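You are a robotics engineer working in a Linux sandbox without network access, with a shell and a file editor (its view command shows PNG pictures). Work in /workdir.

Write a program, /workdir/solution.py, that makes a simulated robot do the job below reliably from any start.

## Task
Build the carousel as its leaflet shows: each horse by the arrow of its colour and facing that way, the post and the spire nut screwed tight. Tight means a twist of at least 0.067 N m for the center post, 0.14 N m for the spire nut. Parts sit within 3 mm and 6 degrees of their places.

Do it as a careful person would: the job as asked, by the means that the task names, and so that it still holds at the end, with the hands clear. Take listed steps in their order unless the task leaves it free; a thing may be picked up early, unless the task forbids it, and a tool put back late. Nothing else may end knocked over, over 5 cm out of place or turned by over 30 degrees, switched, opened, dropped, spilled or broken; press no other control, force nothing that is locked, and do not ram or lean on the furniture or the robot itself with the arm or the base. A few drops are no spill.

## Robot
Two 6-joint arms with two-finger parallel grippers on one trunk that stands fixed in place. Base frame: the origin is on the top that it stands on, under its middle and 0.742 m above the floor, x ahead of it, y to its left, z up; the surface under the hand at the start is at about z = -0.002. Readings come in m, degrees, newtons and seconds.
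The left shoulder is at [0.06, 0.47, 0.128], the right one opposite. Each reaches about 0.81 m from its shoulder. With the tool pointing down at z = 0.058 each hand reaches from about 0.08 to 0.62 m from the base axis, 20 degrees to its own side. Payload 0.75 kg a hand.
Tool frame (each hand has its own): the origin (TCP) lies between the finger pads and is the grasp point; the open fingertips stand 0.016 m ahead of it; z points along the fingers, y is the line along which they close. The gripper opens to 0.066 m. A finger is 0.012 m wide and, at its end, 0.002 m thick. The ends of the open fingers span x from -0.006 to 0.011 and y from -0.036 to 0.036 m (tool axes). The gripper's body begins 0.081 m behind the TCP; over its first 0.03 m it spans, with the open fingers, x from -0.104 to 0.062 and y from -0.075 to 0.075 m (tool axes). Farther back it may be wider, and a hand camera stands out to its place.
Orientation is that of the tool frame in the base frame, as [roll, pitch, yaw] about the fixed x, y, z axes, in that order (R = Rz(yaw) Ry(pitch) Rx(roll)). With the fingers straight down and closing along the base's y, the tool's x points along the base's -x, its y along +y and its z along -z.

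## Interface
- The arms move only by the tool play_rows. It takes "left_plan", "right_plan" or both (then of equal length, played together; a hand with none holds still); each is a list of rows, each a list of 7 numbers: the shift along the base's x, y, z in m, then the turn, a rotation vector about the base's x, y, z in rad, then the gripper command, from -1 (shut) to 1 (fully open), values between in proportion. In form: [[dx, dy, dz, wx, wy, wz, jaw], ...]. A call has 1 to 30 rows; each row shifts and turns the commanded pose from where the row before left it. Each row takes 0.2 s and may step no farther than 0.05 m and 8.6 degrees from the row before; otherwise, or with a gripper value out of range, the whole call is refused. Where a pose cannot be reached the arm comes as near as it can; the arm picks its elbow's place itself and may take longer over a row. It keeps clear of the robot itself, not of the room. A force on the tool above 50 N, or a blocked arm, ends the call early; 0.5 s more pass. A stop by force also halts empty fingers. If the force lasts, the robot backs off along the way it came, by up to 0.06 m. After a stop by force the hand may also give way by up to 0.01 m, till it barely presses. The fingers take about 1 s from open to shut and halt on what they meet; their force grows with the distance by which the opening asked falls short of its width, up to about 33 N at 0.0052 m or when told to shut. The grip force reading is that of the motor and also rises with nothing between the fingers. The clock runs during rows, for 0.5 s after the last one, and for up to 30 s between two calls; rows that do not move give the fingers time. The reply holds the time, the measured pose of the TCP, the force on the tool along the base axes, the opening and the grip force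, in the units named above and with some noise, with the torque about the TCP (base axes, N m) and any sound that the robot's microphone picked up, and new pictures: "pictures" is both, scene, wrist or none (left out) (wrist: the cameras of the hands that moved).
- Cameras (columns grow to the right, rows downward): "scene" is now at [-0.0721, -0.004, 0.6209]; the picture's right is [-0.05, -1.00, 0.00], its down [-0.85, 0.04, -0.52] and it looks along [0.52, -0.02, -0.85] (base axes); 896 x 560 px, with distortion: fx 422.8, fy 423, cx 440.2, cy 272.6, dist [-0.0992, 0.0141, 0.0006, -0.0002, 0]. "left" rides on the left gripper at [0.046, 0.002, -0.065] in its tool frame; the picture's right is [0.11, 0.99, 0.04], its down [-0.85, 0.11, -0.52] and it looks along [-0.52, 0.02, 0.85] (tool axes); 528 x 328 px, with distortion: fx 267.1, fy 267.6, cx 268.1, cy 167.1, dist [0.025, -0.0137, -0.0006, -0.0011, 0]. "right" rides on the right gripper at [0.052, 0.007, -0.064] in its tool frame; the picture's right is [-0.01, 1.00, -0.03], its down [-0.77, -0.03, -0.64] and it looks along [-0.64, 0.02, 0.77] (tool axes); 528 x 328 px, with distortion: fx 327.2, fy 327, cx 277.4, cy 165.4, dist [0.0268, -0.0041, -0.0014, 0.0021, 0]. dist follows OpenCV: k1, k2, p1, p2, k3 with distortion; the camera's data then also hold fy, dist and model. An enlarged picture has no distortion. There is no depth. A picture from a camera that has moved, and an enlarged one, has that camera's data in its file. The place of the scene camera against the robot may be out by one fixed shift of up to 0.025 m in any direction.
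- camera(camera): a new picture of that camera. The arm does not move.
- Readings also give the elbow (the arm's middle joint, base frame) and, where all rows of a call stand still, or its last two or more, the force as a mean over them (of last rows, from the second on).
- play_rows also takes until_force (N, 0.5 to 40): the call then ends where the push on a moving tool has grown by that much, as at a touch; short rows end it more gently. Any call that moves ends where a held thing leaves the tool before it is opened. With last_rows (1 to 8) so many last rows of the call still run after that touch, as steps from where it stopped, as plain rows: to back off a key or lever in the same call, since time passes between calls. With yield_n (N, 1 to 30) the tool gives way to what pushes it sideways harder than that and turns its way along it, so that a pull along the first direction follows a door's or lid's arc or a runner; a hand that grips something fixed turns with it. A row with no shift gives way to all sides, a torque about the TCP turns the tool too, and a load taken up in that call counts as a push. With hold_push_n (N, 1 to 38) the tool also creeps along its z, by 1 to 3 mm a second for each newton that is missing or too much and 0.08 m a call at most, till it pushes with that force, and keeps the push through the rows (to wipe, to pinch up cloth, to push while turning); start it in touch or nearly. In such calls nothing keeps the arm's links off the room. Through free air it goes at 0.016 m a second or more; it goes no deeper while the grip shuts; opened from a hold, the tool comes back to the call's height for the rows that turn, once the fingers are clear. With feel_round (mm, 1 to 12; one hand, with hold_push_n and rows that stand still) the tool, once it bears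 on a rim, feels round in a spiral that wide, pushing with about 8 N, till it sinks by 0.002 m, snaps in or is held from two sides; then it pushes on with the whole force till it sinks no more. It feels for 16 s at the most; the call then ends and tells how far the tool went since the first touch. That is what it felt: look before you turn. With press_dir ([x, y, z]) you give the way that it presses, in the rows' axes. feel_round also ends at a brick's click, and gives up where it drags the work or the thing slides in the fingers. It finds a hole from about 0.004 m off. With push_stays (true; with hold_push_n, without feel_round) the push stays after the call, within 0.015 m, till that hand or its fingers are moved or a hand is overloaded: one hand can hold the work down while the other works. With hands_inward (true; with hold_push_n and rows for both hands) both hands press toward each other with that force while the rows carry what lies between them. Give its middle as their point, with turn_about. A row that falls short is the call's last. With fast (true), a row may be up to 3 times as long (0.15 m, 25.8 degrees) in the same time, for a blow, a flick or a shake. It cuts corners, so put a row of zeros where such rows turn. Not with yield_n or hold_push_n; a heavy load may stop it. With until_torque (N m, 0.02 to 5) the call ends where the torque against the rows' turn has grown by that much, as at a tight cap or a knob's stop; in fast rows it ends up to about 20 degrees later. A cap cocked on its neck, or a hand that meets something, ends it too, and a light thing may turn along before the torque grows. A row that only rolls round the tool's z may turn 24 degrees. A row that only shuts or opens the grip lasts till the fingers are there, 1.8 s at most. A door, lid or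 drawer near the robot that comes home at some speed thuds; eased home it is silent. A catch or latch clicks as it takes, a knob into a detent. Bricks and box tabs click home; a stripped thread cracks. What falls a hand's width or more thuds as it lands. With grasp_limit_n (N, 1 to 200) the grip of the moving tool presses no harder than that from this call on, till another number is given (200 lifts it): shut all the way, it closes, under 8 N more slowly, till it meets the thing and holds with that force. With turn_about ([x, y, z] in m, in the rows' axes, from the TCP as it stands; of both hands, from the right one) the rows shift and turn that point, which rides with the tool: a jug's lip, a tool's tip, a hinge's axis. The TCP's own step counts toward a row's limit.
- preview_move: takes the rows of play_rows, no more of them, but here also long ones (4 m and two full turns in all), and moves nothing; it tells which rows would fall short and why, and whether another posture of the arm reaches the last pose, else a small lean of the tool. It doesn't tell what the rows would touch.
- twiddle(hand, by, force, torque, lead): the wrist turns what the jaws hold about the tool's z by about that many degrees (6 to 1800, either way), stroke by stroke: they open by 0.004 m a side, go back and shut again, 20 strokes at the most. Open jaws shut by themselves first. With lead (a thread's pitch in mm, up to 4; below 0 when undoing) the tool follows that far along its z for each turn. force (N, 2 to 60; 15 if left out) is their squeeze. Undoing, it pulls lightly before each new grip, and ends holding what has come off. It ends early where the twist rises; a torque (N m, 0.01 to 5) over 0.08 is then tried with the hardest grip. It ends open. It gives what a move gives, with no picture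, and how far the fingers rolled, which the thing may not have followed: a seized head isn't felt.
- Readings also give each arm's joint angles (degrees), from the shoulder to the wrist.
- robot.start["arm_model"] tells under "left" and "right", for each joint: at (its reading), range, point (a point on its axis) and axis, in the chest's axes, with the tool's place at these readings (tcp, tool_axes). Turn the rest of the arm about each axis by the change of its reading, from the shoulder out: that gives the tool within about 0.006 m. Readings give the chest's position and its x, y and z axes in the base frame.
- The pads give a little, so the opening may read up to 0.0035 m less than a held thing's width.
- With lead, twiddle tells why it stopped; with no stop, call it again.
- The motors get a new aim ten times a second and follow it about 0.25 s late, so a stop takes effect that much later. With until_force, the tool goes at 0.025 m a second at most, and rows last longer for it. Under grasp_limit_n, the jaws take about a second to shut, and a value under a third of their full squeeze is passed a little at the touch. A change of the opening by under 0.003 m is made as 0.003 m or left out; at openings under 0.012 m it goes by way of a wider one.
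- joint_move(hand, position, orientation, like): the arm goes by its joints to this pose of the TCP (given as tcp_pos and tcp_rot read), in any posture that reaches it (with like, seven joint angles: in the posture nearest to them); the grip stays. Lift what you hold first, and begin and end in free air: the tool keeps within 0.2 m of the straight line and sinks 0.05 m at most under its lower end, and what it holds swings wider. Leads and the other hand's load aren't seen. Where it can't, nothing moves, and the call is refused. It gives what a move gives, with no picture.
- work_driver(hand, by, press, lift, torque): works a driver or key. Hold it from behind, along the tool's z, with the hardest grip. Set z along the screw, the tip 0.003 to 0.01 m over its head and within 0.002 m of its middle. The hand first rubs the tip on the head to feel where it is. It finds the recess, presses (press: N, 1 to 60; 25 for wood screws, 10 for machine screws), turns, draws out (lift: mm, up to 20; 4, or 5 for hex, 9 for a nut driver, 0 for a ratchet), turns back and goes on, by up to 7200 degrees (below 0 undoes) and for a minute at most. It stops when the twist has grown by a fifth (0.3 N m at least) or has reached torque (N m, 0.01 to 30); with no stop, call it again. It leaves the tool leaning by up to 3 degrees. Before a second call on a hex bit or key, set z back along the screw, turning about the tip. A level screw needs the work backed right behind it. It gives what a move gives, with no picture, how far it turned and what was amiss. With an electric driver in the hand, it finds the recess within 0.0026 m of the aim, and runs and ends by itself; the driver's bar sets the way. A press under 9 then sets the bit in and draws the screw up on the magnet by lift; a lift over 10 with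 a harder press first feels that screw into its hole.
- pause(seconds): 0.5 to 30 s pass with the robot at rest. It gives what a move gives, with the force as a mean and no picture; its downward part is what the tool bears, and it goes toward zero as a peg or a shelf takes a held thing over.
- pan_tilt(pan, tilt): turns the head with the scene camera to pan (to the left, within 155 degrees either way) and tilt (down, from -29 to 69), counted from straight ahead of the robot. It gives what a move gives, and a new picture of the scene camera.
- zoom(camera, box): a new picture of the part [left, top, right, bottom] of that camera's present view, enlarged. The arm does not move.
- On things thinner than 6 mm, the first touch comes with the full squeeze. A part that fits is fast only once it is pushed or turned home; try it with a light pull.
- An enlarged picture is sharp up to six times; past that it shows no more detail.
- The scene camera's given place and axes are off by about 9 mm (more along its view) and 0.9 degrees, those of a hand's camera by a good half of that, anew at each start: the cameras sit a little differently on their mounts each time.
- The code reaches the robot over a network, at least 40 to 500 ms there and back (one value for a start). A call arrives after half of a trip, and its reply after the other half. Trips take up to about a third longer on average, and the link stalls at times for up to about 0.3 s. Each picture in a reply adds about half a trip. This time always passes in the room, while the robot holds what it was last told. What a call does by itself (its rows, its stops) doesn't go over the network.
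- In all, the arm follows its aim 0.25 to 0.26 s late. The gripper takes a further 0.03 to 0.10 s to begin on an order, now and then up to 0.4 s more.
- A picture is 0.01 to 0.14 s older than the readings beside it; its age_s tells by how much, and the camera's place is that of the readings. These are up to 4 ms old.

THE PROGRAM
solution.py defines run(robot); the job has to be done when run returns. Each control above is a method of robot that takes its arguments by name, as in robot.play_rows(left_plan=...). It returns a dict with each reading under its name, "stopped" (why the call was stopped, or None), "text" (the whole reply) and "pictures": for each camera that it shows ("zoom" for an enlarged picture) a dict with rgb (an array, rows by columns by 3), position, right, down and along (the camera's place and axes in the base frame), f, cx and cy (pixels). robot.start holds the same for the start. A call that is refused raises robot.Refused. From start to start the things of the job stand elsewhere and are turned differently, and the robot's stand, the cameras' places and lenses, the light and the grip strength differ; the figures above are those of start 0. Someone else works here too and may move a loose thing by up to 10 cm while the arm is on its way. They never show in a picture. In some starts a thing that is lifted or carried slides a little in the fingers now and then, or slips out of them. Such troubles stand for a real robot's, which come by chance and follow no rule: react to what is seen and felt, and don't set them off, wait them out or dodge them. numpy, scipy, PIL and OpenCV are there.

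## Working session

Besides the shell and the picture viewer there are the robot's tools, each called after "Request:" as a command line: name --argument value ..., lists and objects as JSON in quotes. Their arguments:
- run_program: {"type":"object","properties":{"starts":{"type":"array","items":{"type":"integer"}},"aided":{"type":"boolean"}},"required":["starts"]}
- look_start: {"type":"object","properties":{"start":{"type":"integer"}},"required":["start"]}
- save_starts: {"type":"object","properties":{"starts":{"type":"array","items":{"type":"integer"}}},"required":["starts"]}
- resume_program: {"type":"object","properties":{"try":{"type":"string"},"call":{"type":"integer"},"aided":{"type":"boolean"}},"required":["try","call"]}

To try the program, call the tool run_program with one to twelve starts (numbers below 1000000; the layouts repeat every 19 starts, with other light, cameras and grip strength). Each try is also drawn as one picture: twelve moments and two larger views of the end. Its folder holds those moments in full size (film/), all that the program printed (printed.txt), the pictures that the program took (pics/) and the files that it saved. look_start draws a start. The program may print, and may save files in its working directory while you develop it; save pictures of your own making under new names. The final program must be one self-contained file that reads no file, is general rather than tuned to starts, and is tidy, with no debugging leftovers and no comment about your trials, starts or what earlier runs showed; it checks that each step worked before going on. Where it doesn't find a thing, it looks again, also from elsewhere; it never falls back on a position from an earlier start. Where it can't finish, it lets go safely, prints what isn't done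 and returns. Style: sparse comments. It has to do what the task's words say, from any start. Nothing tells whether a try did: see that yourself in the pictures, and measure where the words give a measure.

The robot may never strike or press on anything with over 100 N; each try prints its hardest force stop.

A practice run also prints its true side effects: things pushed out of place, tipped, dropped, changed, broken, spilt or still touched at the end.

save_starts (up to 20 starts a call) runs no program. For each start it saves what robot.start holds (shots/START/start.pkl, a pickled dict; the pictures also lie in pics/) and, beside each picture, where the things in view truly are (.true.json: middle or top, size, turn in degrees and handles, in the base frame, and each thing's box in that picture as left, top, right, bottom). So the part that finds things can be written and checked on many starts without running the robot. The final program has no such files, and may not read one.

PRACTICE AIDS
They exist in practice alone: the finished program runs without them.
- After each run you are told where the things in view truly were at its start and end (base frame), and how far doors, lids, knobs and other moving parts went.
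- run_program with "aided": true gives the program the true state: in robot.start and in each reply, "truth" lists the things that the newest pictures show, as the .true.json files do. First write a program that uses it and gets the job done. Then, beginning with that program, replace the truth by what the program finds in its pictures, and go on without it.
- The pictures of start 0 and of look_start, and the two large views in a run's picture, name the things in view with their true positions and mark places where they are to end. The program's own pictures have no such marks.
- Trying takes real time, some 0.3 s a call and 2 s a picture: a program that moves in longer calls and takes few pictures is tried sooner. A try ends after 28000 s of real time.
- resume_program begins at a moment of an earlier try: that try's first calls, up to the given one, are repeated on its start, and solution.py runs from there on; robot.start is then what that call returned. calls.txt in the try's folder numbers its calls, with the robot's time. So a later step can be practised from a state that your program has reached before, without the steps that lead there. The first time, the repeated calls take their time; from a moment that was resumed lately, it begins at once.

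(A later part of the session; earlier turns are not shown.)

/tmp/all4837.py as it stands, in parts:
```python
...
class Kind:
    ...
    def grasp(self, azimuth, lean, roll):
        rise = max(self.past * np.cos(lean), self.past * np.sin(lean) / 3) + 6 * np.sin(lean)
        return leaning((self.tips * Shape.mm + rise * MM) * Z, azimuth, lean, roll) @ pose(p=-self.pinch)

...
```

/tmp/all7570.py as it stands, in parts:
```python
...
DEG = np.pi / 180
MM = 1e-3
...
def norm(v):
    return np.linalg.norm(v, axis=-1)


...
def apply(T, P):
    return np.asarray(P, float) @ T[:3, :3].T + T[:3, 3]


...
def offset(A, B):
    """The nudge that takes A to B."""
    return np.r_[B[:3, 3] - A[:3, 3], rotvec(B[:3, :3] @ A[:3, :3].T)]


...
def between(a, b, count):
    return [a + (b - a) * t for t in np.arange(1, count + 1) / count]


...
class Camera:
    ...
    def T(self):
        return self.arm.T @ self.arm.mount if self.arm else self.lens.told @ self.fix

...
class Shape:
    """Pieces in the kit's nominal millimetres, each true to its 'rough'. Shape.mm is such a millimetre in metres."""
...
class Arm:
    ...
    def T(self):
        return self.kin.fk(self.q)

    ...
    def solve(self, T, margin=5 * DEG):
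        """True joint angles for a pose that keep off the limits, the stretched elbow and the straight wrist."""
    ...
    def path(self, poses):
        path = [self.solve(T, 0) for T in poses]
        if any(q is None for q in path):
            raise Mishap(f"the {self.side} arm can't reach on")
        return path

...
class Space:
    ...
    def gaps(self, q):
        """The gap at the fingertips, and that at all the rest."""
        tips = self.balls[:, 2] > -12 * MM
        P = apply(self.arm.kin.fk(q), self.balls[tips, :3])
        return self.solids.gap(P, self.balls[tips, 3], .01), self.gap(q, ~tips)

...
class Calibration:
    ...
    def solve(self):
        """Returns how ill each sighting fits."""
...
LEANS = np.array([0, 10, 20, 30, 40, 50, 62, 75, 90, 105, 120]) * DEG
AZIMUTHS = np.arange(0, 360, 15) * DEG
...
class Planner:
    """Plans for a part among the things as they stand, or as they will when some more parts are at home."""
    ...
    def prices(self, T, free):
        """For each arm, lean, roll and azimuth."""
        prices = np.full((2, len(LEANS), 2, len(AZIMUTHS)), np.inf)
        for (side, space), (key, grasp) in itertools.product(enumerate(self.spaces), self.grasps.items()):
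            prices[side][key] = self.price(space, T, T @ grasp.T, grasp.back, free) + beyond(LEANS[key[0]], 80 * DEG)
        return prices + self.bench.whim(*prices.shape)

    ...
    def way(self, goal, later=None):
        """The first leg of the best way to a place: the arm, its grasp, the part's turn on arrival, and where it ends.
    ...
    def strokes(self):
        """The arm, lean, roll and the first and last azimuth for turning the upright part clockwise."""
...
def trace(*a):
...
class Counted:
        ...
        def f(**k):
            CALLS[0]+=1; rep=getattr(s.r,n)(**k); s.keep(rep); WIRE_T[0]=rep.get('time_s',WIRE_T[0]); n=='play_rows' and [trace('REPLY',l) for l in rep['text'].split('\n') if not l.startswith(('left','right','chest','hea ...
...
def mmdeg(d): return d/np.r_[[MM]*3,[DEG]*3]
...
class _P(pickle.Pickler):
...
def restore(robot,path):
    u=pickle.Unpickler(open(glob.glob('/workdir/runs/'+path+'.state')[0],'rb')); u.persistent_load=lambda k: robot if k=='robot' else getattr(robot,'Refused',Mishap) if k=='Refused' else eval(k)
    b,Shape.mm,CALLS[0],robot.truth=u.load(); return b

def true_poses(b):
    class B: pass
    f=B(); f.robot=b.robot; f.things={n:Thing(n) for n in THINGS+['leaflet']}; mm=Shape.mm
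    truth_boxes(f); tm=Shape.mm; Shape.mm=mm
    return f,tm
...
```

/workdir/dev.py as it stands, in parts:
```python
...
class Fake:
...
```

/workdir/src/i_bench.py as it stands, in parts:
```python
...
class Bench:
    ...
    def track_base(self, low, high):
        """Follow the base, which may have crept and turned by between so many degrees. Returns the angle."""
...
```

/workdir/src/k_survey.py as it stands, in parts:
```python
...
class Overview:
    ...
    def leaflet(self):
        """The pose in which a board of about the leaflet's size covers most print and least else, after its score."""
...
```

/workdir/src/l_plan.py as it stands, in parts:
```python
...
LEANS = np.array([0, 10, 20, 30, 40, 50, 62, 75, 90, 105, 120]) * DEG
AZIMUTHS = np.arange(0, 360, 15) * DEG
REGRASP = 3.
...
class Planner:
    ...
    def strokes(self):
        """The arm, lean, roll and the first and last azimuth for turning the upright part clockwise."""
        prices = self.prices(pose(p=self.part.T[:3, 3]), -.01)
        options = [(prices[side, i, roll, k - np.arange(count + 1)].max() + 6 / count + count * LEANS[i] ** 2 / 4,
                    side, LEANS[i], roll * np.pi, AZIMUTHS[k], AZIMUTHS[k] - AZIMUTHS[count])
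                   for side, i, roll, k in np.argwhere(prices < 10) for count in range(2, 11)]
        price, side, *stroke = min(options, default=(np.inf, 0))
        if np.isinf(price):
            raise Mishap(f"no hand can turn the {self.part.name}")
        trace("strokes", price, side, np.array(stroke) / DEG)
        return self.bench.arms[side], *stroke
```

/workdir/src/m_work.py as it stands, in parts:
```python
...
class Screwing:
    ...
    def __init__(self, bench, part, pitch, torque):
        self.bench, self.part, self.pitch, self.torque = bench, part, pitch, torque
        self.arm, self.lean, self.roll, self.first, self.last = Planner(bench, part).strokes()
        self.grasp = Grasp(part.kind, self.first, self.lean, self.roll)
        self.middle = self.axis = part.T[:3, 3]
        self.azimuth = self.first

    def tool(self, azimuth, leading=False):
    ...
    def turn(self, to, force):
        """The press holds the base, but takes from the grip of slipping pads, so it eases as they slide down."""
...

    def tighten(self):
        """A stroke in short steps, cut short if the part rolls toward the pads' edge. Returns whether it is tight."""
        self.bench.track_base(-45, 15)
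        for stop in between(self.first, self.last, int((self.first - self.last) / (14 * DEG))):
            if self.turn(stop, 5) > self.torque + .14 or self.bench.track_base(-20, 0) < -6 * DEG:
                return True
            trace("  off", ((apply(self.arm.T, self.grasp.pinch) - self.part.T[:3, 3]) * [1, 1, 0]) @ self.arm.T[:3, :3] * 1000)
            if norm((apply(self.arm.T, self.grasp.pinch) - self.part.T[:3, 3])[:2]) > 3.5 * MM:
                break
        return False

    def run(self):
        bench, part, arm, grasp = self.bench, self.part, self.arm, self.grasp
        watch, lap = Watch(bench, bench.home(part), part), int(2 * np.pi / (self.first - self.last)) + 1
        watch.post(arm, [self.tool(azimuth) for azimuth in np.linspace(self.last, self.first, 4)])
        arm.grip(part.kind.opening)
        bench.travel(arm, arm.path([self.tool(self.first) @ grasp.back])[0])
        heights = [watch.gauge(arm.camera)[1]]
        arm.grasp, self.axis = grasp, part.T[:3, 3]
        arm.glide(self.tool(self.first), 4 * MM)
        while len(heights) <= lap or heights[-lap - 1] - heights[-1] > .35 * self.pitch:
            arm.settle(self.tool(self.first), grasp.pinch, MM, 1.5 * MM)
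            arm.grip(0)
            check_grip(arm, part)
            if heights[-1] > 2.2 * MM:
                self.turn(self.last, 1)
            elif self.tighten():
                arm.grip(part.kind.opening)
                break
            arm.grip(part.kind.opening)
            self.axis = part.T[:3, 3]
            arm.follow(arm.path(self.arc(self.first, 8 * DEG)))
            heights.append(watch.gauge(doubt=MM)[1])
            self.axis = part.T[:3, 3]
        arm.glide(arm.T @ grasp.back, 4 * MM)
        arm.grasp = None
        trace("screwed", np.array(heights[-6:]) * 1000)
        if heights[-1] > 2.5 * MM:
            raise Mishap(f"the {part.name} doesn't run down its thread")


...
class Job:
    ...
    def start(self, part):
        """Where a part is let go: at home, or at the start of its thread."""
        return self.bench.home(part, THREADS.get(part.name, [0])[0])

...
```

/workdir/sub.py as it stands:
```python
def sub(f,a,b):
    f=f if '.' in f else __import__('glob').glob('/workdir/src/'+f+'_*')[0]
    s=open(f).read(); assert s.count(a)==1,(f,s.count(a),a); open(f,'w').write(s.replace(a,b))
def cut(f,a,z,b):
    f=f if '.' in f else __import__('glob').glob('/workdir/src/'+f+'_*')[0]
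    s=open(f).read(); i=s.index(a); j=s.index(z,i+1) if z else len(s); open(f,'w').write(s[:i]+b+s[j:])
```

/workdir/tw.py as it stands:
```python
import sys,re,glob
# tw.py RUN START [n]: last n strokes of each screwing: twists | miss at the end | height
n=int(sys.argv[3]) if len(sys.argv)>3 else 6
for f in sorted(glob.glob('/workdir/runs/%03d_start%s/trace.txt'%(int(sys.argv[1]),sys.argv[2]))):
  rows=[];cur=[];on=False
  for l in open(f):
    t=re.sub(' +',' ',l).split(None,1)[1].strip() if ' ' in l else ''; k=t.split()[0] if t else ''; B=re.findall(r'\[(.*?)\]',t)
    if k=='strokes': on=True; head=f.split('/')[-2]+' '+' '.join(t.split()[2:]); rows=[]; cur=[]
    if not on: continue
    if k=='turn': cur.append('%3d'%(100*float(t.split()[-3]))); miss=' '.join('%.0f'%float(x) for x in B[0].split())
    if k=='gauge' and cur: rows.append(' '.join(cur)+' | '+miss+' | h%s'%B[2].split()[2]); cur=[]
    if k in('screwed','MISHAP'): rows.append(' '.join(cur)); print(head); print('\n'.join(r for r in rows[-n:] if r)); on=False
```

Request:
run_program --starts '[0,1,11,12,13,15,16,17,18,4]' --aided true

```text
start 0: the program ran to its end; ended at 1804 s after 1200 calls; force stops 0; side effects: none; picture: runs/037_start0/film.png
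truly, at the start (base frame, m): carousel base middle [0.336, 0.009, 0.034], turned -102.0 degrees; white carousel horse middle [0.153, 0.357, 0.056], turned 9.0 degrees; blue carousel horse middle [0.183, 0.171, 0.056], turned 9.0 degrees; yellow carousel horse middle [0.161, 0.311, 0.056], turned 9.0 degrees; black carousel horse middle [0.19, 0.124, 0.056], turned 9.0 degrees; pink carousel horse middle [0.168, 0.264, 0.056], turned 9.0 degrees; green carousel horse middle [0.175, 0.217, 0.056], turned 9.0 degrees; mirror drum middle [0.35, 0.308, 0.051], turned -136.0 degrees; ceiling disc middle [0.325, -0.194, 0.015], turned -78.0 degrees; striped canopy middle [0.317, -0.417, 0.021], turned 33.0 degrees; canopy collar middle [0.494, -0.195, 0.004], turned 9.0 degrees; center post middle [0.289, 0.183, 0.093], turned 150.0 degrees; spire nut middle [0.469, -0.127, 0.009], turned 145.0 degrees; post holder middle [0.289, 0.183, 0.014], turned -92.0 degrees; horse holder middle [0.17, 0.24, 0.008], turned -81.0 degrees; carousel leaflet middle [0.632, -0.068, 0.127], turned -80.0 degrees
truly, at the end (base frame, m): carousel base middle [0.343, -0.029, 0.034], turned -171.0 degrees; white carousel horse middle [0.307, 0.02, 0.097], turned -141.0 degrees; blue carousel horse middle [0.289, -0.03, 0.097], turned -82.0 degrees; yellow carousel horse middle [0.324, -0.071, 0.097], turned -21.0 degrees; black carousel horse middle [0.376, -0.062, 0.097], turned 39.0 degrees; pink carousel horse middle [0.394, -0.011, 0.097], turned 99.0 degrees; mirror drum middle [0.342, -0.021, 0.111], turned -122.0 degrees; ceiling disc middle [0.342, -0.021, 0.17], turned 148.0 degrees; striped canopy middle [0.342, -0.021, 0.192], turned 110.0 degrees; canopy collar middle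 [0.342, -0.021, 0.22], turned -69.0 degrees; center post middle [0.342, -0.021, 0.147], turned -165.0 degrees; spire nut middle [0.342, -0.021, 0.246], turned 22.0 degrees; horse holder middle [0.171, 0.242, 0.008], turned -81.0 degrees; post holder middle [0.288, 0.183, 0.014], turned -92.0 degrees
Trying again: the left arm was stopped in row 6 (left hand): the held thing left the tool; the commanded pose is now the measured one.
The carousel is built.

start 1: the program ran to its end; ended at 1371 s after 848 calls; force stops 0; side effects: none; picture: runs/037_start1/film.png
truly, at the start (base frame, m): carousel base middle [0.338, 0.01, 0.035], turned -89.0 degrees; white carousel horse middle [0.092, 0.215, 0.057], turned 29.0 degrees; blue carousel horse middle [0.069, 0.257, 0.057], turned 29.0 degrees; yellow carousel horse middle [0.138, 0.132, 0.057], turned 29.0 degrees; black carousel horse middle [0.161, 0.09, 0.057], turned 34.0 degrees; pink carousel horse middle [0.115, 0.173, 0.057], turned 26.0 degrees; green carousel horse middle [0.185, 0.049, 0.057], turned 29.0 degrees; mirror drum middle [0.382, 0.205, 0.052], turned -72.0 degrees; ceiling disc middle [0.231, -0.216, 0.016], turned -71.0 degrees; striped canopy middle [0.443, -0.319, 0.021], turned 85.0 degrees; canopy collar middle [0.405, -0.179, 0.005], turned -85.0 degrees; center post middle [0.316, 0.181, 0.094], turned -23.0 degrees; spire nut middle [0.474, 0.12, 0.009], turned -89.0 degrees; post holder middle [0.316, 0.181, 0.015], turned -71.0 degrees; horse holder middle [0.125, 0.152, 0.008], turned -61.0 degrees; carousel leaflet middle [0.622, 0.081, 0.141], turned -84.0 degrees
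truly, at the end (base frame, m): carousel base middle [0.336, 0.008, 0.035], turned -87.0 degrees; white carousel horse middle [0.283, -0.023, 0.099], turned -58.0 degrees; blue carousel horse middle [0.332, -0.046, 0.099], turned 4.0 degrees; yellow carousel horse middle [0.376, -0.015, 0.099], turned 62.0 degrees; black carousel horse middle [0.372, 0.039, 0.099], turned 123.0 degrees; pink carousel horse middle [0.324, 0.062, 0.099], turned -178.0 degrees; green carousel horse middle [0.279, 0.031, 0.099], turned -117.0 degrees; mirror drum middle [0.328, 0.008, 0.113], turned -172.0 degrees; ceiling disc middle [0.328, 0.008, 0.172], turned -154.0 degrees; striped canopy middle [0.328, 0.008, 0.194], turned 44.0 degrees; canopy collar middle [0.328, 0.008, 0.223], turned -142.0 degrees; center post middle [0.328, 0.008, 0.149], turned 24.0 degrees; spire nut middle [0.474, 0.12, 0.009], turned -89.0 degrees; post holder middle [0.315, 0.182, 0.015], turned -71.0 degrees
Trying again: the disc isn't where it was.
Trying again: no hand can bring the nut to its place.
Trying again: no hand can bring the nut to its place.
Trying again: no hand can bring the nut to its place.
Trying again: no hand can bring the nut to its place.
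Trying again: no hand can bring the nut to its place.
Giving up: no hand can bring the nut to its place.
Not done: nut.

start 11: the program ran to its end; ended at 1893 s after 1222 calls; force stops 0; side effects: none; picture: runs/037_start11/film.png
truly, at the start (base frame, m): carousel base middle [0.28, -0.094, 0.029], turned -79.0 degrees; white carousel horse middle [0.124, 0.061, 0.052], turned 12.0 degrees; blue carousel horse middle [0.095, 0.204, 0.052], turned 12.0 degrees; yellow carousel horse middle [0.114, 0.109, 0.052], turned 12.0 degrees; black carousel horse middle [0.105, 0.156, 0.052], turned 12.0 degrees; pink carousel horse middle [0.075, 0.299, 0.052], turned 12.0 degrees; green carousel horse middle [0.085, 0.251, 0.052], turned 12.0 degrees; mirror drum middle [0.446, -0.178, 0.047], turned 52.0 degrees; ceiling disc middle [0.302, -0.522, 0.01], turned 113.0 degrees; striped canopy middle [0.236, -0.27, 0.015], turned 66.0 degrees; canopy collar middle [0.48, -0.305, -0.002], turned 140.0 degrees; center post middle [0.404, 0.0, 0.09], turned -179.0 degrees; spire nut middle [0.388, -0.297, 0.003], turned 81.0 degrees; post holder middle [0.404, 0.0, 0.008], turned -66.0 degrees; carousel leaflet middle [0.576, 0.06, 0.131], turned -76.0 degrees; horse holder middle [0.098, 0.18, 0.002], turned -78.0 degrees
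truly, at the end (base frame, m): carousel base middle [0.278, -0.089, 0.029], turned -84.0 degrees; white carousel horse middle [0.225, -0.123, 0.094], turned -54.0 degrees; pink carousel horse middle [0.262, -0.035, 0.094], turned -175.0 degrees; green carousel horse middle [0.218, -0.069, 0.094], turned -114.0 degrees; mirror drum middle [0.269, -0.09, 0.108], turned 103.0 degrees; ceiling disc middle [0.269, -0.091, 0.168], turned 130.0 degrees; striped canopy middle [0.269, -0.09, 0.191], turned 69.0 degrees; canopy collar middle [0.268, -0.09, 0.221], turned -5.0 degrees; center post middle [0.269, -0.09, 0.145], turned -23.0 degrees; spire nut middle [0.269, -0.09, 0.246], turned -171.0 degrees
The carousel is built.

start 12: the program ran to its end; ended at 1928 s after 957 calls; force stops 0; side effects: none; picture: runs/037_start12/film.png
truly, at the start (base frame, m): carousel base middle [0.294, -0.13, 0.029], turned -68.0 degrees; white carousel horse middle [0.114, 0.173, 0.051], turned 10.0 degrees; blue carousel horse middle [0.106, 0.219, 0.051], turned 10.0 degrees; yellow carousel horse middle [0.13, 0.081, 0.051], turned 10.0 degrees; black carousel horse middle [0.139, 0.035, 0.051], turned 10.0 degrees; pink carousel horse middle [0.098, 0.265, 0.051], turned 10.0 degrees; green carousel horse middle [0.122, 0.127, 0.051], turned 10.0 degrees; mirror drum middle [0.3, 0.047, 0.046], turned 63.0 degrees; ceiling disc middle [0.314, -0.313, 0.011], turned -82.0 degrees; striped canopy middle [0.486, -0.527, 0.016], turned -10.0 degrees; canopy collar middle [0.505, -0.173, 0.0], turned 13.0 degrees; center post middle [0.42, 0.021, 0.088], turned 87.0 degrees; spire nut middle [0.445, -0.113, 0.004], turned -52.0 degrees
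truly, at the end (base frame, m): carousel base middle [0.296, -0.128, 0.029], turned -71.0 degrees; white carousel horse middle [0.255, -0.172, 0.092], turned -41.0 degrees; pink carousel horse middle [0.269, -0.081, 0.092], turned -160.0 degrees; green carousel horse middle [0.236, -0.123, 0.092], turned -100.0 degrees; ceiling disc middle [0.289, -0.131, 0.163], turned -148.0 degrees; striped canopy middle [0.289, -0.131, 0.185], turned 63.0 degrees; canopy collar middle [0.288, -0.13, 0.214], turned 17.0 degrees; spire nut middle [0.288, -0.131, 0.239], turned -108.0 degrees
The carousel is built.

start 13: the program ran to its end; ended at 1804 s after 1006 calls; force stops 0; side effects: none; picture: runs/037_start13/film.png
truly, at the start (base frame, m): carousel base middle [0.217, -0.116, 0.027], turned -104.0 degrees; white carousel horse middle [0.202, 0.119, 0.049], turned 2.0 degrees; blue carousel horse middle [0.205, 0.025, 0.049], turned 2.0 degrees; yellow carousel horse middle [0.198, 0.213, 0.049], turned 2.0 degrees; black carousel horse middle [0.2, 0.166, 0.049], turned 2.0 degrees; pink carousel horse middle [0.196, 0.26, 0.049], turned -4.0 degrees; green carousel horse middle [0.204, 0.072, 0.049], turned 5.0 degrees; mirror drum middle [0.404, -0.023, 0.044], turned -128.0 degrees; ceiling disc middle [0.29, -0.56, 0.008], turned 158.0 degrees; striped canopy middle [0.116, -0.288, 0.013], turned -127.0 degrees; canopy collar middle [0.336, -0.276, -0.003], turned 161.0 degrees; center post middle [0.354, 0.065, 0.085], turned 173.0 degrees; spire nut middle [0.279, -0.248, 0.001], turned 2.0 degrees; post holder middle [0.354, 0.065, 0.006], turned -86.0 degrees; horse holder middle [0.199, 0.142, 0.0], turned -88.0 degrees; carousel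 leaflet middle [0.582, -0.095, 0.116], turned -96.0 degrees
truly, at the end (base frame, m): carousel base middle [0.218, -0.113, 0.027], turned -106.0 degrees; white carousel horse middle [0.159, -0.124, 0.09], turned -76.0 degrees; blue carousel horse middle [0.196, -0.162, 0.09], turned -17.0 degrees; green carousel horse middle [0.172, -0.073, 0.09], turned -136.0 degrees; mirror drum middle [0.21, -0.11, 0.103], turned -83.0 degrees; ceiling disc middle [0.21, -0.11, 0.162], turned 170.0 degrees; striped canopy middle [0.21, -0.11, 0.184], turned 39.0 degrees; canopy collar middle [0.21, -0.11, 0.212], turned 113.0 degrees; spire nut middle [0.21, -0.11, 0.237], turned -35.0 degrees
The carousel is built.

start 15: the program ran to its end; ended at 1918 s after 983 calls; force stops 0; side effects: none; picture: runs/037_start15/film.png
truly, at the start (base frame, m): carousel base middle [0.289, -0.132, 0.03], turned -65.0 degrees; white carousel horse middle [0.091, 0.324, 0.052], turned 12.0 degrees; blue carousel horse middle [0.12, 0.186, 0.052], turned 12.0 degrees; yellow carousel horse middle [0.1, 0.278, 0.052], turned 12.0 degrees; black carousel horse middle [0.14, 0.094, 0.052], turned 19.0 degrees; pink carousel horse middle [0.11, 0.232, 0.052], turned 12.0 degrees; green carousel horse middle [0.13, 0.14, 0.052], turned 12.0 degrees; mirror drum middle [0.33, 0.099, 0.047], turned -129.0 degrees; ceiling disc middle [0.187, -0.325, 0.012], turned -175.0 degrees; striped canopy middle [0.218, -0.591, 0.017], turned -57.0 degrees; canopy collar middle [0.342, -0.316, 0.001], turned 80.0 degrees; center post middle [0.253, 0.08, 0.089], turned -56.0 degrees; spire nut middle [0.41, -0.319, 0.005], turned -97.0 degrees
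truly, at the end (base frame, m): carousel base middle [0.289, -0.131, 0.03], turned -65.0 degrees; white carousel horse middle [0.252, -0.18, 0.093], turned -36.0 degrees; pink carousel horse middle [0.258, -0.087, 0.093], turned -154.0 degrees; green carousel horse middle [0.229, -0.132, 0.093], turned -95.0 degrees; ceiling disc middle [0.282, -0.135, 0.165], turned -114.0 degrees; striped canopy middle [0.282, -0.135, 0.187], turned 35.0 degrees; canopy collar middle [0.281, -0.135, 0.216], turned 17.0 degrees; spire nut middle [0.282, -0.135, 0.241], turned -145.0 degrees
The carousel is built.

start 16: the program ran to its end; ended at 2157 s after 1082 calls; force stops 0; side effects: none; picture: runs/037_start16/film.png
truly, at the start (base frame, m): carousel base middle [0.177, -0.026, 0.023], turned -90.0 degrees; white carousel horse middle [0.169, 0.14, 0.043], turned 22.0 degrees; blue carousel horse middle [0.089, 0.337, 0.043], turned 21.0 degrees; yellow carousel horse middle [0.121, 0.259, 0.043], turned 22.0 degrees; black carousel horse middle [0.137, 0.219, 0.043], turned 22.0 degrees; pink carousel horse middle [0.105, 0.298, 0.043], turned 22.0 degrees; green carousel horse middle [0.153, 0.18, 0.043], turned 22.0 degrees; mirror drum middle [0.239, 0.283, 0.038], turned 92.0 degrees; ceiling disc middle [0.165, -0.228, 0.006], turned -81.0 degrees; striped canopy middle [0.38, -0.429, 0.01], turned 78.0 degrees; canopy collar middle [0.339, -0.166, -0.004], turned -131.0 degrees; center post middle [0.34, 0.109, 0.076], turned -116.0 degrees; spire nut middle [0.385, -0.083, 0.0], turned 49.0 degrees; post holder middle [0.34, 0.109, 0.004], turned -124.0 degrees; carousel leaflet middle [0.523, 0.141, 0.122], turned -72.0 degrees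; horse holder middle [0.128, 0.238, -0.001], turned -68.0 degrees
truly, at the end (base frame, m): carousel base middle [0.175, -0.026, 0.023], turned -92.0 degrees; white carousel horse middle [0.125, -0.049, 0.08], turned -62.0 degrees; blue carousel horse middle [0.166, -0.074, 0.08], turned -2.0 degrees; yellow carousel horse middle [0.208, -0.05, 0.08], turned 58.0 degrees; black carousel horse middle [0.209, -0.002, 0.08], turned 118.0 degrees; green carousel horse middle [0.125, -0.001, 0.08], turned -122.0 degrees; mirror drum middle [0.167, -0.025, 0.092], turned 36.0 degrees; ceiling disc middle [0.167, -0.026, 0.145], turned -53.0 degrees; striped canopy middle [0.167, -0.026, 0.165], turned 156.0 degrees; canopy collar middle [0.167, -0.026, 0.191], turned 1.0 degrees; center post middle [0.167, -0.026, 0.124], turned 43.0 degrees; spire nut middle [0.167, -0.026, 0.213], turned 121.0 degrees
The carousel is built.

start 17: the program ran to its end; ended at 2017 s after 1262 calls; force stops 0; side effects: none; picture: runs/037_start17/film.png
truly, at the start (base frame, m): carousel base middle [0.243, 0.037, 0.031], turned -124.0 degrees; white carousel horse middle [0.253, 0.298, 0.051], turned -1.0 degrees; blue carousel horse middle [0.252, 0.255, 0.051], turned -1.0 degrees; yellow carousel horse middle [0.255, 0.384, 0.051], turned -1.0 degrees; black carousel horse middle [0.256, 0.427, 0.051], turned -1.0 degrees; pink carousel horse middle [0.251, 0.212, 0.051], turned -1.0 degrees; green carousel horse middle [0.254, 0.341, 0.051], turned -1.0 degrees; mirror drum middle [0.372, 0.107, 0.047], turned -74.0 degrees; ceiling disc middle [0.215, -0.175, 0.014], turned -103.0 degrees; striped canopy middle [0.231, -0.4, 0.019], turned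 177.0 degrees; canopy collar middle [0.366, -0.248, 0.004], turned 135.0 degrees; center post middle [0.343, 0.248, 0.085], turned 110.0 degrees; spire nut middle [0.469, -0.054, 0.008], turned -23.0 degrees; post holder middle [0.343, 0.248, 0.012], turned -90.0 degrees; horse holder middle [0.252, 0.32, 0.007], turned -91.0 degrees; carousel leaflet middle [0.622, 0.088, 0.136], turned -90.0 degrees
truly, at the end (base frame, m): carousel base middle [0.241, 0.036, 0.031], turned -131.0 degrees; white carousel horse middle [0.187, 0.049, 0.089], turned -101.0 degrees; blue carousel horse middle [0.204, 0.003, 0.089], turned -41.0 degrees; ceiling disc middle [0.235, 0.041, 0.155], turned -162.0 degrees; striped canopy middle [0.235, 0.041, 0.175], turned 139.0 degrees; canopy collar middle [0.235, 0.041, 0.201], turned -24.0 degrees; spire nut middle [0.235, 0.041, 0.224], turned 155.0 degrees; horse holder middle [0.25, 0.32, 0.007], turned -91.0 degrees; post holder middle [0.343, 0.248, 0.012], turned -90.0 degrees
Trying again: the disc isn't where it was.
The carousel is built.

start 18: the program ran to its end; ended at 1999 s after 1208 calls; force stops 0; side effects: none; picture: runs/037_start18/film.png
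truly, at the start (base frame, m): carousel base middle [0.307, 0.048, 0.026], turned -103.0 degrees; white carousel horse middle [0.192, 0.286, 0.047], turned -16.0 degrees; blue carousel horse middle [0.205, 0.329, 0.047], turned -16.0 degrees; yellow carousel horse middle [0.142, 0.115, 0.047], turned -16.0 degrees; black carousel horse middle [0.154, 0.158, 0.047], turned -16.0 degrees; pink carousel horse middle [0.167, 0.201, 0.047], turned -16.0 degrees; green carousel horse middle [0.18, 0.243, 0.047], turned -16.0 degrees; mirror drum middle [0.354, 0.185, 0.042], turned -141.0 degrees; ceiling disc middle [0.282, -0.128, 0.008], turned -100.0 degrees; striped canopy middle [0.056, -0.274, 0.013], turned -81.0 degrees; canopy collar middle [0.274, -0.317, -0.002], turned 144.0 degrees; center post middle [0.265, 0.22, 0.082], turned -158.0 degrees; spire nut middle [0.464, 0.067, 0.002], turned -6.0 degrees; post holder middle [0.265, 0.22, 0.007], turned -93.0 degrees; horse holder middle [0.172, 0.222, 0.001], turned -106.0 degrees; carousel leaflet middle [0.635, 0.081, 0.12], turned -99.0 degrees
truly, at the end (base frame, m): carousel base middle [0.307, 0.045, 0.026], turned -106.0 degrees; white carousel horse middle [0.25, 0.034, 0.085], turned -76.0 degrees; blue carousel horse middle [0.287, -0.001, 0.085], turned -15.0 degrees; yellow carousel horse middle [0.335, 0.012, 0.085], turned 44.0 degrees; black carousel horse middle [0.348, 0.061, 0.085], turned 104.0 degrees; pink carousel horse middle [0.312, 0.096, 0.085], turned 164.0 degrees; green carousel horse middle [0.263, 0.083, 0.085], turned -135.0 degrees; mirror drum middle [0.299, 0.047, 0.099], turned 176.0 degrees; ceiling disc middle [0.3, 0.048, 0.154], turned 90.0 degrees; striped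 canopy middle [0.3, 0.048, 0.175], turned 86.0 degrees; canopy collar middle [0.3, 0.048, 0.202], turned -139.0 degrees; center post middle [0.299, 0.048, 0.132], turned -49.0 degrees; spire nut middle [0.299, 0.048, 0.226], turned 39.0 degrees; post holder middle [0.265, 0.22, 0.007], turned -93.0 degrees; horse holder middle [0.172, 0.223, 0.001], turned -106.0 degrees
The carousel is built.

start 4: the program ran to its end; ended at 2889 s after 1569 calls; force stops 0; side effects: none; picture: runs/037_start4/film.png
truly, at the start (base frame, m): carousel base middle [0.175, -0.004, 0.03], turned -79.0 degrees; white carousel horse middle [-0.008, 0.284, 0.052], turned 33.0 degrees; blue carousel horse middle [-0.034, 0.323, 0.052], turned 33.0 degrees; yellow carousel horse middle [0.018, 0.245, 0.052], turned 33.0 degrees; black carousel horse middle [0.043, 0.206, 0.052], turned 33.0 degrees; pink carousel horse middle [0.069, 0.167, 0.052], turned 33.0 degrees; green carousel horse middle [0.095, 0.128, 0.052], turned 33.0 degrees; mirror drum middle [0.247, 0.197, 0.047], turned 56.0 degrees; ceiling disc middle [0.345, -0.417, 0.011], turned -92.0 degrees; striped canopy middle [0.212, -0.189, 0.017], turned -15.0 degrees; canopy collar middle [0.424, -0.252, 0.0], turned -41.0 degrees; center post middle [0.313, 0.12, 0.089], turned 76.0 degrees; spire nut middle [0.368, -0.106, 0.005], turned -42.0 degrees; post holder middle [0.313, 0.12, 0.01], turned -82.0 degrees; carousel leaflet middle [0.497, 0.08, 0.121], turned -77.0 degrees; horse holder middle [0.029, 0.225, 0.004], turned -57.0 degrees
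truly, at the end (base frame, m): carousel base middle [0.196, -0.021, 0.03], turned -144.0 degrees; white carousel horse middle [0.142, 0.007, 0.093], turned -114.0 degrees; blue carousel horse middle [0.148, -0.046, 0.093], turned -54.0 degrees; yellow carousel horse middle [0.197, -0.067, 0.093], turned 5.0 degrees; black carousel horse middle [0.24, -0.035, 0.093], turned 66.0 degrees; mirror drum middle [0.19, -0.014, 0.106], turned 8.0 degrees; ceiling disc middle [0.191, -0.014, 0.165], turned 122.0 degrees; striped canopy middle [0.191, -0.014, 0.187], turned -151.0 degrees; canopy collar middle [0.19, -0.014, 0.215], turned 74.0 degrees; center post middle [0.191, -0.014, 0.142], turned 145.0 degrees; spire nut middle [0.191, -0.014, 0.24], turned -23.0 degrees
Trying again: the right arm was stopped in row 6 (right hand): the held thing left the tool; the commanded pose is now the measured one.
Trying again: the left arm was stopped in row 6 (left hand): the held thing left the tool; the commanded pose is now the measured one.
Trying again: the left arm was stopped in row 6 (left hand): the held thing left the tool; the commanded pose is now the measured one.
The carousel is built.
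```

```bash
cd /workdir; cp -r src src37; python3 lg.py 37 '*' -b | cut -c1-900 | grep -v REPLY
```

```text
##037_start0 chi11 chi30 cal@57 1.004  nut:3.9r90 (4) st30/90 scr -.7 [.08 .07 .14] post(14)@365 nut:3.9r90 green@411 pink@456 black@498 yellow:2.6l50 yellow@541 blue@578 white@621 drum@665 nut:3.9r90 disc@725 canopy@762 collar@800 nut:3.9r90 (4) st30/90
 c1163 MISHAP the left arm was stopped in row 6 (left hand): the held thing left the tool; the commanded pose is now the measured one | (28) st40/75 scr .1 [.16 .08 .09] nut@1192
##037_start1 chi8 chi17 cal@55 1.007  (4) st30/90 scr -.1 [.13 .16 .22] post(13)@316 green@363 pink@404 black@445 yellow(6)@520 blue@565 white(6)@620 drum@666 loc#274 8/1(-0 0 -1 1 1 0)
 c687 MISHAP the disc isn't where it was | disc@732 canopy@773 collar@809
 c816 MISHAP no hand can bring the nut to its place |
 c822 MISHAP no hand can bring the nut to its place |
 c828 MISHAP no hand can bring the nut to its place |
 c834 MISHAP no hand can bring the nut to its place |
 c840 MISHAP no hand can bring the nut to its place |
 c846 MISHAP no hand can bring the nut to its place |
##037_start11 chi16 chi52 cal@60 1.010  (4) st10/150 scr -.7 [.10 .14 .12] post(13)@458 green(7)@535 pink@576 black@619 yellow@668 blue@711 white@757 drum@805 disc@855 canopy@899 collar@936 (4) st10/120 scr .3 [.11 .25 .29] nut(22)@1213
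##037_start12 chi11 chi63 cal@62 1.005  nut 17,3,-2/44 (4) st0/150 scr .0 [-.01 .02 .34] post(7)@253 green@308 pink@346 black@390 yellow@432 blue:2.6r50 blue@484 white@534 drum@579 disc@628 canopy@665 collar@709 (4) st10/150 scr .4 [.10 .24 .34] nut(15)@949
##037_start13 chi9 chi67 cal@58 1.006  (5) st0/150 scr .1 [.17 .17 .22] post(7)@279 green@328 pink@378 black@420 yellow(6)@487 blue@529 white@572 drum@611 loc#249 72/83(6 1 2 0 -0 0) disc@661 canopy@706 collar@746 (4) st0/150 scr .0 [.10 .12 .37] nut(15)@998
##037_start15 chi15 chi22 cal@59 1.007  (4) st0/150 scr .2 [.03 .05 .29] post(8)@257 green@310 pink@356 black@402 yellow@444 blue@492 white:3.3l10R white(8)@573 drum@619 disc@672 canopy@709 collar@748 (4) st10/150 scr .5 [.07 .20 .43] nut(15)@975
##037_start16 chi43 chi64 cal@60 1.002  nut:4.5r90 (6) st0/150 scr -.1 [.07 .07 .24] post(9)@300 nut:4.4r90 green(7)@366 g#167 67/56/76(2 1 1 0 -1 10) pink@409 black@452 yellow@492 blue:4.0l30 blue@529 white(6)@587 drum@643 nut:4.4r90 disc@696 canopy@736 collar@779 nut:4.5r90 (4) st10/120 scr .1 [.18 .22 .29] nut(21)@1074
##037_start17 chi7 chi17 cal@56 1.010  nut 13,10,-2/43 nut:5.9r75 (4) st10/105 scr -.1 [.08 .07 .09] post(15)@351 nut:5.9r75 green@396 pink(7)@458 black@497 yellow@544 blue(6)@606 white@652 drum@693 nut:5.9r75 loc#298 3/3(-0 -0 0 -0 -0 0)
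 c714 MISHAP the disc isn't where it was | disc@759 canopy@798 collar@841 nut:5.9r75 (4) st20/120 scr -.2 [.20 .13 .07] nut(20)@1254
##037_start18 chi4 chi14 cal@57 1.005  nut:8.8l105R (5) st20/120 scr -.5 [.04 .01 .04] post(12)@357 green@413 pink@452 black@493 yellow@535 blue@585 white@634 drum@675 disc@724 canopy@762 collar@800 (4) st20/105 scr -.2 [.14 .13 .08] nut(24)@1200
##037_start4 chi15 chi33 cal@58 1.003  nut 17,7,-2/43 (5) st20/120 scr -.3 [.07 .09 .16] post(15)@356 green(7)@437 pink@483 black@526 yellow@564 blue:3.1l30 blue@609 g#261 0/59/54(-1 -1 -6 -1 0 9) white@655 drum@700 disc@754 canopy@795 collar@831 (4) st20/105
 c1198 MISHAP the right arm was stopped in row 6 (right hand): the held thing left the tool; the commanded pose is now the measured one | (22) st20/105
 c1310 MISHAP the left arm was stopped in row 6 (left hand): the held thing left the tool; the commanded pose is now the measured one | (3) st20/105
 c1429 MISHAP the left arm was stopped in row 6 (left hand): the held thing left the tool; the commanded pose is now the measured one | (4) st30/90 scr .3 [.14 .16 -.06] nut(6)@1560
```

```bash
cd /workdir && python3 - <<'E'
from sub import *
sub('tw.py',"    if k=='gauge' and cur","    if k=='spun' and abs(float(t.split()[-1]))>1.5: cur.append('s%.0f'%float(t.split()[-1]))\n    if k=='off' and max(abs(float(x)) for x in B[0].split())>2.5: cur.append('o'+','.join('%.0f'%float(x) for x in B[0].split()[:2]))\n    if k=='gauge' and cur")
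E
python3 tw.py 37 '[04]' 9; python3 tw.py 37 '1[178]' 4
```

```text
037_start0 0 [ 30. 0. 165. 75.]
 -7  -9  -8 -11  -2  -7 | 2 -2 -0 | h0.91
 -6  -8  -8  -8  -4  -8 | 2 -1 -2 | h0.65
 -8  -4  -5 -10  -9  -9 | 3 -1 -1 | h0.15
 -4  -8  -7  -9  -4   1 | 2 0 -3 | h-0.21
 -8  -4 -10  -9  -2   1 | 3 -1 -2 | h-0.38
-12 -10 -10  -6   4   8 | 3 -1 -1 | h-0.52
  0   4   3   6  -5 s-4   6 | 1 0 -6 | h-0.57
 -1  -1  -6  -4 s-2   3   7 | 2 -1 -5 | h-0.65
  5   1   0   8 s-4   7 s-2  14 s-7
037_start0 0 [ 30. 0. 165. 75.]
 -7  -6  -8  -7  -9  -3 | 1 -2 -1 | h1.69
 -4  -6 -10 -10  -7  -7 | 1 -1 -2 | h1.36
 -8 -10  -7  -9 -13 -10 | 1 -1 -2 | h1.03
  0 -10 -10  -8  -4  -2 | 1 -1 -3 | h0.77
 -7 -10 -10 -12  -6  -9 | 1 -0 -2 | h0.49
 -7  -6  -8  -9  -9  -6 | 1 -1 0 | h0.22
 -3 -11  -9 -11  -7   1 | 1 -1 -1 | h0.16
  8   8 s-3   5   8 s-6   8  20 s-2 | -1 -2 -3 | h0.06
 16 s-3
037_start0 0 [ 40. 0. 150. 75.]
  8   9 s-7
037_start4 0 [ 20. 0. 165. 45.]
  1  -2  -8  -5  -5  -2  -2   0 | 2 -2 -3 | h1.2
 -5  -4  -4   1  -3   2  -2  -2 | 2 -3 -4 | h0.67
 -3  -6  -2  -6  -4  -6   1  -2 | 2 -2 -2 | h0.48
 -6  -8  -7  -5  -4  -8  -1   2 | 2 -2 -1 | h-0.19
 -6   0  -4  -1   0   3   7  13 s-2 | 2 -1 -6 | h-0.38
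  4   7   9   7   6   1  13  13 s-2 | 1 0 -11 | h-0.38
 10   7   5   7 o-3,0   1   3   5   8 | -1 -0 -10 | h-0.23
  8   1   0 o-3,-0   4 o-3,0   5   7   9  16 | -1 -1 -12 | h-0.32
037_start4 1 [ 20. 0. 315. 210.]
  4   0  -2   3   6   7  12 | -3 2 -5 | h1.27
 -3  -1   4   1   4   5   0 | -2 2 -4 | h1.01
  0  -1  -4  -1  -4  -2  -3 | -2 2 -3 | h0.73
  2  -4  -5   4   4   1   1 | -3 2 -3 | h0.39
 -1  -2  -6   3  -3  -2  -4 | -2 2 -3 | h0.08
  2   4   5 s-2  10  11  14 o4,0 | -6 2 -3 | h-0.08
 14  14  17  11  16  15  20 s-2 o4,0 | -5 2 -3 | h-0.16
 16 s-2  -9 o4,0 | -1 0 -3 | h-0.18
 14 s-2  10 s-2 o3,-0
037_start4 0 [ 20. 0. 150. 45.]
 10  13  20  27  18   7  16 | 1 0 -3 | h0.31
 12  20  20  19  14  20  18 | 1 1 -4 | h0.33
 19 s-2
037_start4 0 [ 20. 0. 150. 45.]
 17  19   9  12  15   0 o4,1 | 4 1 -4 | h0.23
 17  24  13 s-3  -9 s-2 o5,0 | 5 1 -4 | h0.28
  3  15  14  -8 o4,1 | 3 1 -4 | h0.18
 16  23  24
037_start4 0 [ 30. 0. 150. 60.]
 11   9  18  10   7  19 | 1 0 -3 | h0.26
 13   0  17  12   7  11 | 2 -0 -3 | h0.3
 16  -8 s-3 o4,-0 | 2 1 -3 | h0.31
 16   6 s-3 o3,-0  -4 s-3 o5,0 | 4 1 -4 | h0.31
 14  16  -6 s-2 o4,0 | 2 1 -4 | h0.33
037_start11 1 [ 10. 0. 315. 165.]
  6  11  14  10  10   8   2  10  14  16 | -1 2 0 | h-0.61
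  9  14  11  12   9  10   5  12  12  16 | -1 2 0 | h-0.6
 11  10  19 s-2  13  13   8   8  10  14  12 | -3 3 0 | h-0.65
037_start11 1 [ 10. 0. 315. 195.]
  2   2  -2   3   6   4   2   8 | 0 1 -3 | h1.19
  7   3   7   2   2   6   8   6 | 1 2 -3 | h0.73
 -2   4   3   3   1   8   4   2 | 1 2 -2 | h0.34
  4   6   1   7  11  25  28
037_start17 0 [ 10. 0. 165. 60.]
  3  -1   1   4   9   7   5 | 0 -0 -11 | h-0.13
  1   2   2   1   6  10   8 | -0 -0 -11 | h-0.12
  2   2  -3 o-3,-0   9 o-3,-0   8 o-3,-0   7   9 | -1 -0 -11 | h-0.12
037_start17 0 [ 20. 0. 165. 45.]
  8  15  22  24  22  12   7  24 | -1 0 -2 | h-0.16
  5  20  15   4  16  22   8  17 | -1 -0 -2 | h-0.17
 11  16 o-3,0  16 o-3,0   6   8  20  13   7 | -1 -0 -2 | h-0.17
037_start18 0 [ 20. 0. 180. 60.]
 -3   0  -5  -1 o-3,-0   4  -1   8   6 | -1 -0 -10 | h-0.42
 -3  -5   2   0 o-3,-0   0   0  -2   1 | -1 -0 -12 | h-0.49
 -3  -4   3   6 o-3,-0   2   4   1   4 | -2 -1 -11 | h-0.53
037_start18 0 [ 20. 0. 165. 60.]
  3   9   7   9  11  12  22 | 1 -1 -1 | h-0.15
 16  15  16  13   8  12  12 o4,-0 | 3 2 -2 | h-0.2
 22  11   7  19  14  13   8 o3,-0 | 3 1 -2 | h-0.19
```

```bash
cd /workdir && python3 - <<'E'
from dev import *
for d in sorted(glob.glob('runs/037_start*')):
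    r,s=int(d[5:8]),int(d.split('start')[1])
    if not os.path.exists(d+'/nut.state'): continue
    o=d[5:]
    for c in('post','green','white','disc','collar','nut'):
        R=Counted(Fake(s)); j=restore(R,'%03d_start%d/%s'%(r,s,c)); t=R.truth
        b,p,n,co=t['carousel base'],t['center post'],t['spire nut'],t['canopy collar']
        o+=' %d'%((p['yaw']-b['yaw'])%360)
    print(o, 'gap %.0f'%(1000*(n['foot_top_z'][0]-co['foot_top_z'][1])), 'mm %.3f'%(Shape.mm*1000))
E
python3 tw.py 37 '1[78]' 8 | awk '/^037/{n++} n%2==1'; python3 tw.py 37 '1[2356]' 2
```

```text
037_start0 6 6 7 6 6 6 gap 0 mm 1.029
037_start11 61 61 62 62 62 61 gap 0 mm 1.060
037_start12 224 225 225 225 225 225 gap 0 mm 1.018
037_start13 17 17 17 17 17 17 gap 0 mm 1.025
037_start15 233 233 233 233 233 233 gap 0 mm 1.025
037_start16 135 135 135 135 135 135 gap 0 mm 0.927
037_start17 122 122 124 124 123 123 gap 0 mm 0.940
037_start18 57 57 58 58 58 57 gap 0 mm 0.974
037_start4 290 290 290 290 290 289 gap 0 mm 1.022
037_start17 0 [ 10. 0. 165. 60.]
  0   1  -3  -3  -3  -4  -6 | 0 -1 -7 | h0.89
 -3  -4  -1  -2  -6   1  -3 | 0 -0 -6 | h0.54
 -6  -3  -8  -6  -1  -7  -3 | 0 -0 -5 | h0.18
 -5  -7  -8  -6  -6   0   7 | 0 -1 -4 | h-0.11
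  3  -1   1   4   9   7   5 | 0 -0 -11 | h-0.13
  1   2   2   1   6  10   8 | -0 -0 -11 | h-0.12
  2   2  -3 o-3,-0   9 o-3,-0   8 o-3,-0   7   9 | -1 -0 -11 | h-0.12
037_start18 0 [ 20. 0. 180. 60.]
 -6  -9  -9  -9  -7  -7  -2  -7 | -1 -1 -5 | h0.67
 -5  -4 -11  -6  -4  -8  -6  -6 | -1 -1 -7 | h0.21
  4  -9 -10 -10  -4 -10 -10  -3 | -1 -1 -6 | h-0.22
 -7 -14 -14 -12 -11 -13  -9  -8 | -1 -1 -4 | h-0.43
 -3   0  -5  -1 o-3,-0   4  -1   8   6 | -1 -0 -10 | h-0.42
 -3  -5   2   0 o-3,-0   0   0  -2   1 | -1 -0 -12 | h-0.49
 -3  -4   3   6 o-3,-0   2   4   1   4 | -2 -1 -11 | h-0.53
037_start12 1 [ 0. 0. 285. 135.]
  2   3   2  -7  -5   0  -3   1   0  -1 | 1 1 -1 | h0.04
  5  -2  -4   1  -2  -1   2  34
037_start12 1 [ 10. 0. 330. 180.]
  1   0   3   2  -1   2  -2   0   5   4 | -0 1 -0 | h0.36
 -2  -3  -4   0   2   4  10  24  34
037_start13 1 [ 0. 0. 300. 150.]
  3   1   2   9   3  -1   1  -2   1   1 | -1 2 -1 | h0.14
  3   5   2   3   9  17  17  22
037_start13 1 [ 0. 0. 270. 120.]
  4   1   2   0   2   9  -1   1   4 o3,-0  -1 o3,-0 | -1 3 -1 | h0.02
  3  10  12  37
037_start15 1 [ 0. 0. 285. 135.]
  6   6   4   4   0   3   2   6   5  -1 | -0 1 -1 | h0.18
  6   0   6   4   2   2  -1   3   5  28
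037_start15 1 [ 10. 0. 330. 180.]
  0  -2   1   0   1   4   1  -1   2   0 | 1 1 -1 | h0.49
  0   1   5  -5   3   1   2   7  20  43
037_start16 1 [ 0. 180. 90. -60.]
  1   1   5   1   4   2   1  -2   3   0 | -1 1 -1 | h-0.08
  4   7   7  24
037_start16 1 [ 10. 0. 330. 210.]
 -2   4   1   0   6   7  18  22 | -3 2 -3 | h0.06
 28
```

```bash
cd /workdir; cat > t.py <<'E'
from dev import *
for c in ('post','drum','collar'):
    j=restore(Counted(Fake(1)),'037_start1/'+c); b=j.bench; n=b.things['nut']; f,_=true_poses(b)
    print(c,n.T[:3,3],n.T[:3,2],n.T[:3,0],'leaflet',mmdeg(offset(f.things['leaflet'].T,b.leaflet.T)),b.table)
    P=Planner(b,n); o=[]
    for (side,sp),(key,g) in itertools.product(enumerate(P.spaces),P.grasps.items()):
        tool=n.T@g.T; q=sp.arm.solve(tool)
        if q is None: continue
        t,r=sp.gaps(q); qb=sp.arm.solve(tool@g.back)
        o.append((min(t+.0015,r),side,key,t*1000,r*1000,qb is not None,tool[:3,2]))
    o.sort(key=lambda x:-x[0])
    for x in o[:7]: print('  ',x[1],x[2],'tips %.1f rest %.1f'%x[3:5],*x[5:])
E
python3 t.py
```

```text
post [0.47 0.14 0.01] [ 0.02 -0.99 -0.17] [-0.    0.17 -0.99] leaflet [-10.64   0.55  -0.3    0.     0.    -0.36] -0.0013017886175837393
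   0 (9, 0, 13) tips 0.5 rest 14.2 True [ 0.25 -0.09 -0.96]
   0 (9, 1, 13) tips 0.5 rest 14.2 True [ 0.25 -0.09 -0.96]
   0 (8, 0, 13) tips 0.0 rest 16.3 True [ 0.25  0.17 -0.95]
   0 (8, 1, 13) tips 0.0 rest 16.3 True [ 0.25  0.17 -0.95]
   0 (7, 0, 13) tips -0.9 rest 8.4 True [ 0.24  0.42 -0.88]
   0 (7, 1, 13) tips -0.9 rest 11.2 True [ 0.24  0.42 -0.88]
   0 (8, 1, 12) tips 4.8 rest -1.0 True [-0.    0.17 -0.99]
drum [0.47 0.14 0.01] [ 0.02 -0.99 -0.17] [-0.    0.17 -0.99] leaflet [-10.64   0.55  -0.3    0.     0.    -0.36] -0.0013017886175837393
   0 (9, 0, 13) tips 0.5 rest 14.2 True [ 0.25 -0.09 -0.96]
   0 (9, 1, 13) tips 0.5 rest 14.2 True [ 0.25 -0.09 -0.96]
   0 (8, 0, 13) tips 0.0 rest 16.3 True [ 0.25  0.17 -0.95]
   0 (8, 1, 13) tips 0.0 rest 16.3 True [ 0.25  0.17 -0.95]
   0 (10, 1, 13) tips -0.5 rest 11.8 True [ 0.23 -0.35 -0.91]
   0 (10, 0, 13) tips -0.5 rest 11.8 True [ 0.23 -0.35 -0.91]
   0 (7, 0, 13) tips -0.9 rest 8.5 True [ 0.24  0.42 -0.88]
collar [0.47 0.14 0.01] [ 0.02 -0.99 -0.17] [-0.    0.17 -0.99] leaflet [-10.64   0.55  -0.3    0.     0.    -0.36] -0.0013017886175837393
   0 (9, 0, 13) tips 0.5 rest 7.9 True [ 0.25 -0.09 -0.96]
   0 (9, 1, 13) tips 0.5 rest 14.2 True [ 0.25 -0.09 -0.96]
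   0 (8, 0, 13) tips 0.0 rest 11.2 True [ 0.25  0.17 -0.95]
   0 (8, 1, 13) tips 0.0 rest 12.2 True [ 0.25  0.17 -0.95]
   0 (10, 1, 13) tips -0.5 rest 11.8 True [ 0.23 -0.35 -0.91]
   0 (10, 0, 13) tips -0.5 rest 11.8 True [ 0.23 -0.35 -0.91]
   0 (8, 1, 12) tips 4.8 rest -1.0 True [-0.    0.17 -0.99]
```

```bash
cd /workdir && python3 - <<'E'
from sub import *
sub('l','AZIMUTHS = np.arange(0, 360, 15) * DEG','AZIMUTHS = np.arange(0, 360, 7.5) * DEG')
sub('l','''        options = [(prices[side, i, roll, k - np.arange(count + 1)].max() + 6 / count + count * LEANS[i] ** 2 / 4,
                    side, LEANS[i], roll * np.pi, AZIMUTHS[k], AZIMUTHS[k] - AZIMUTHS[count])
                   for side, i, roll, k in np.argwhere(prices < 10) for count in range(2, 11)]
''','''        options = [(prices[side, i, roll, k - np.arange(count + 1)].max() + 1.6 / arc + arc * LEANS[i] ** 2,
                    side, LEANS[i], roll * np.pi, AZIMUTHS[k], AZIMUTHS[k] - arc)
                   for side, i, roll, k in np.argwhere(prices < 10) for count, arc in enumerate(AZIMUTHS[4:21], 4)]
''')
cut('m','    def tighten(self)','    def run(self)','''    def tighten(self):
        """A stroke in short steps, cut short if the part rolls toward the pads' edge. Returns whether it is tight."""
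        self.bench.track_base(-45, 15)
        for stop, twists in self.twists.items():
            twists.append(self.turn(stop, 5))
            idle = np.median(twists[:3]) if len(twists) > 2 else 0  # a leaning hand feels some twist on a loose part
            self.excess.append((twists[-1] - idle) / np.cos(self.lean))
            trace("  excess %.2f" % self.excess[-1])
            if (self.excess[-1] > self.torque + .15 or np.mean(self.excess[-6:]) > self.torque + .025
                    or self.bench.track_base(-20, 0) < -6 * DEG):
                return True
            trace("  off", ((apply(self.arm.T, self.grasp.pinch) - self.part.T[:3, 3]) * [1, 1, 0]) @ self.arm.T[:3, :3] * 1000)
            if norm((apply(self.arm.T, self.grasp.pinch) - self.part.T[:3, 3])[:2]) > 3.2 * MM:
                break
        return False

''')
sub('m','''        self.azimuth = self.first
''','''        self.azimuth, self.excess = self.first, [0] * 6
        self.twists = {stop: [] for stop in between(self.first, self.last, int((self.first - self.last) / (12 * DEG)))}
''')
sub('lg.py',"'off')","'off','excess')")
E
cat > t.py <<'E'
from dev import *
for c in ('post','collar'):
    j=restore(Counted(Fake(1)),'037_start1/'+c); b=j.bench; n=b.things['nut']; t=time.time()
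    leg=Planner(b,n).way(j.start(n),Planner(b,n,j.parts[:-1]) if c=='post' else None); print(time.time()-t)
t=time.time(); n.T=j.start(n).T; Planner(b,n).strokes(); print(time.time()-t)
E
python3 t.py
```

```text
c316 plan nut 4.75 left lean 90 
15.321787357330322
c809 plan nut 4.75 left lean 90 
8.653224468231201
c809 strokes 2.62 0 [ 30.    0.  157.5  97.5]
1.1218373775482178
```

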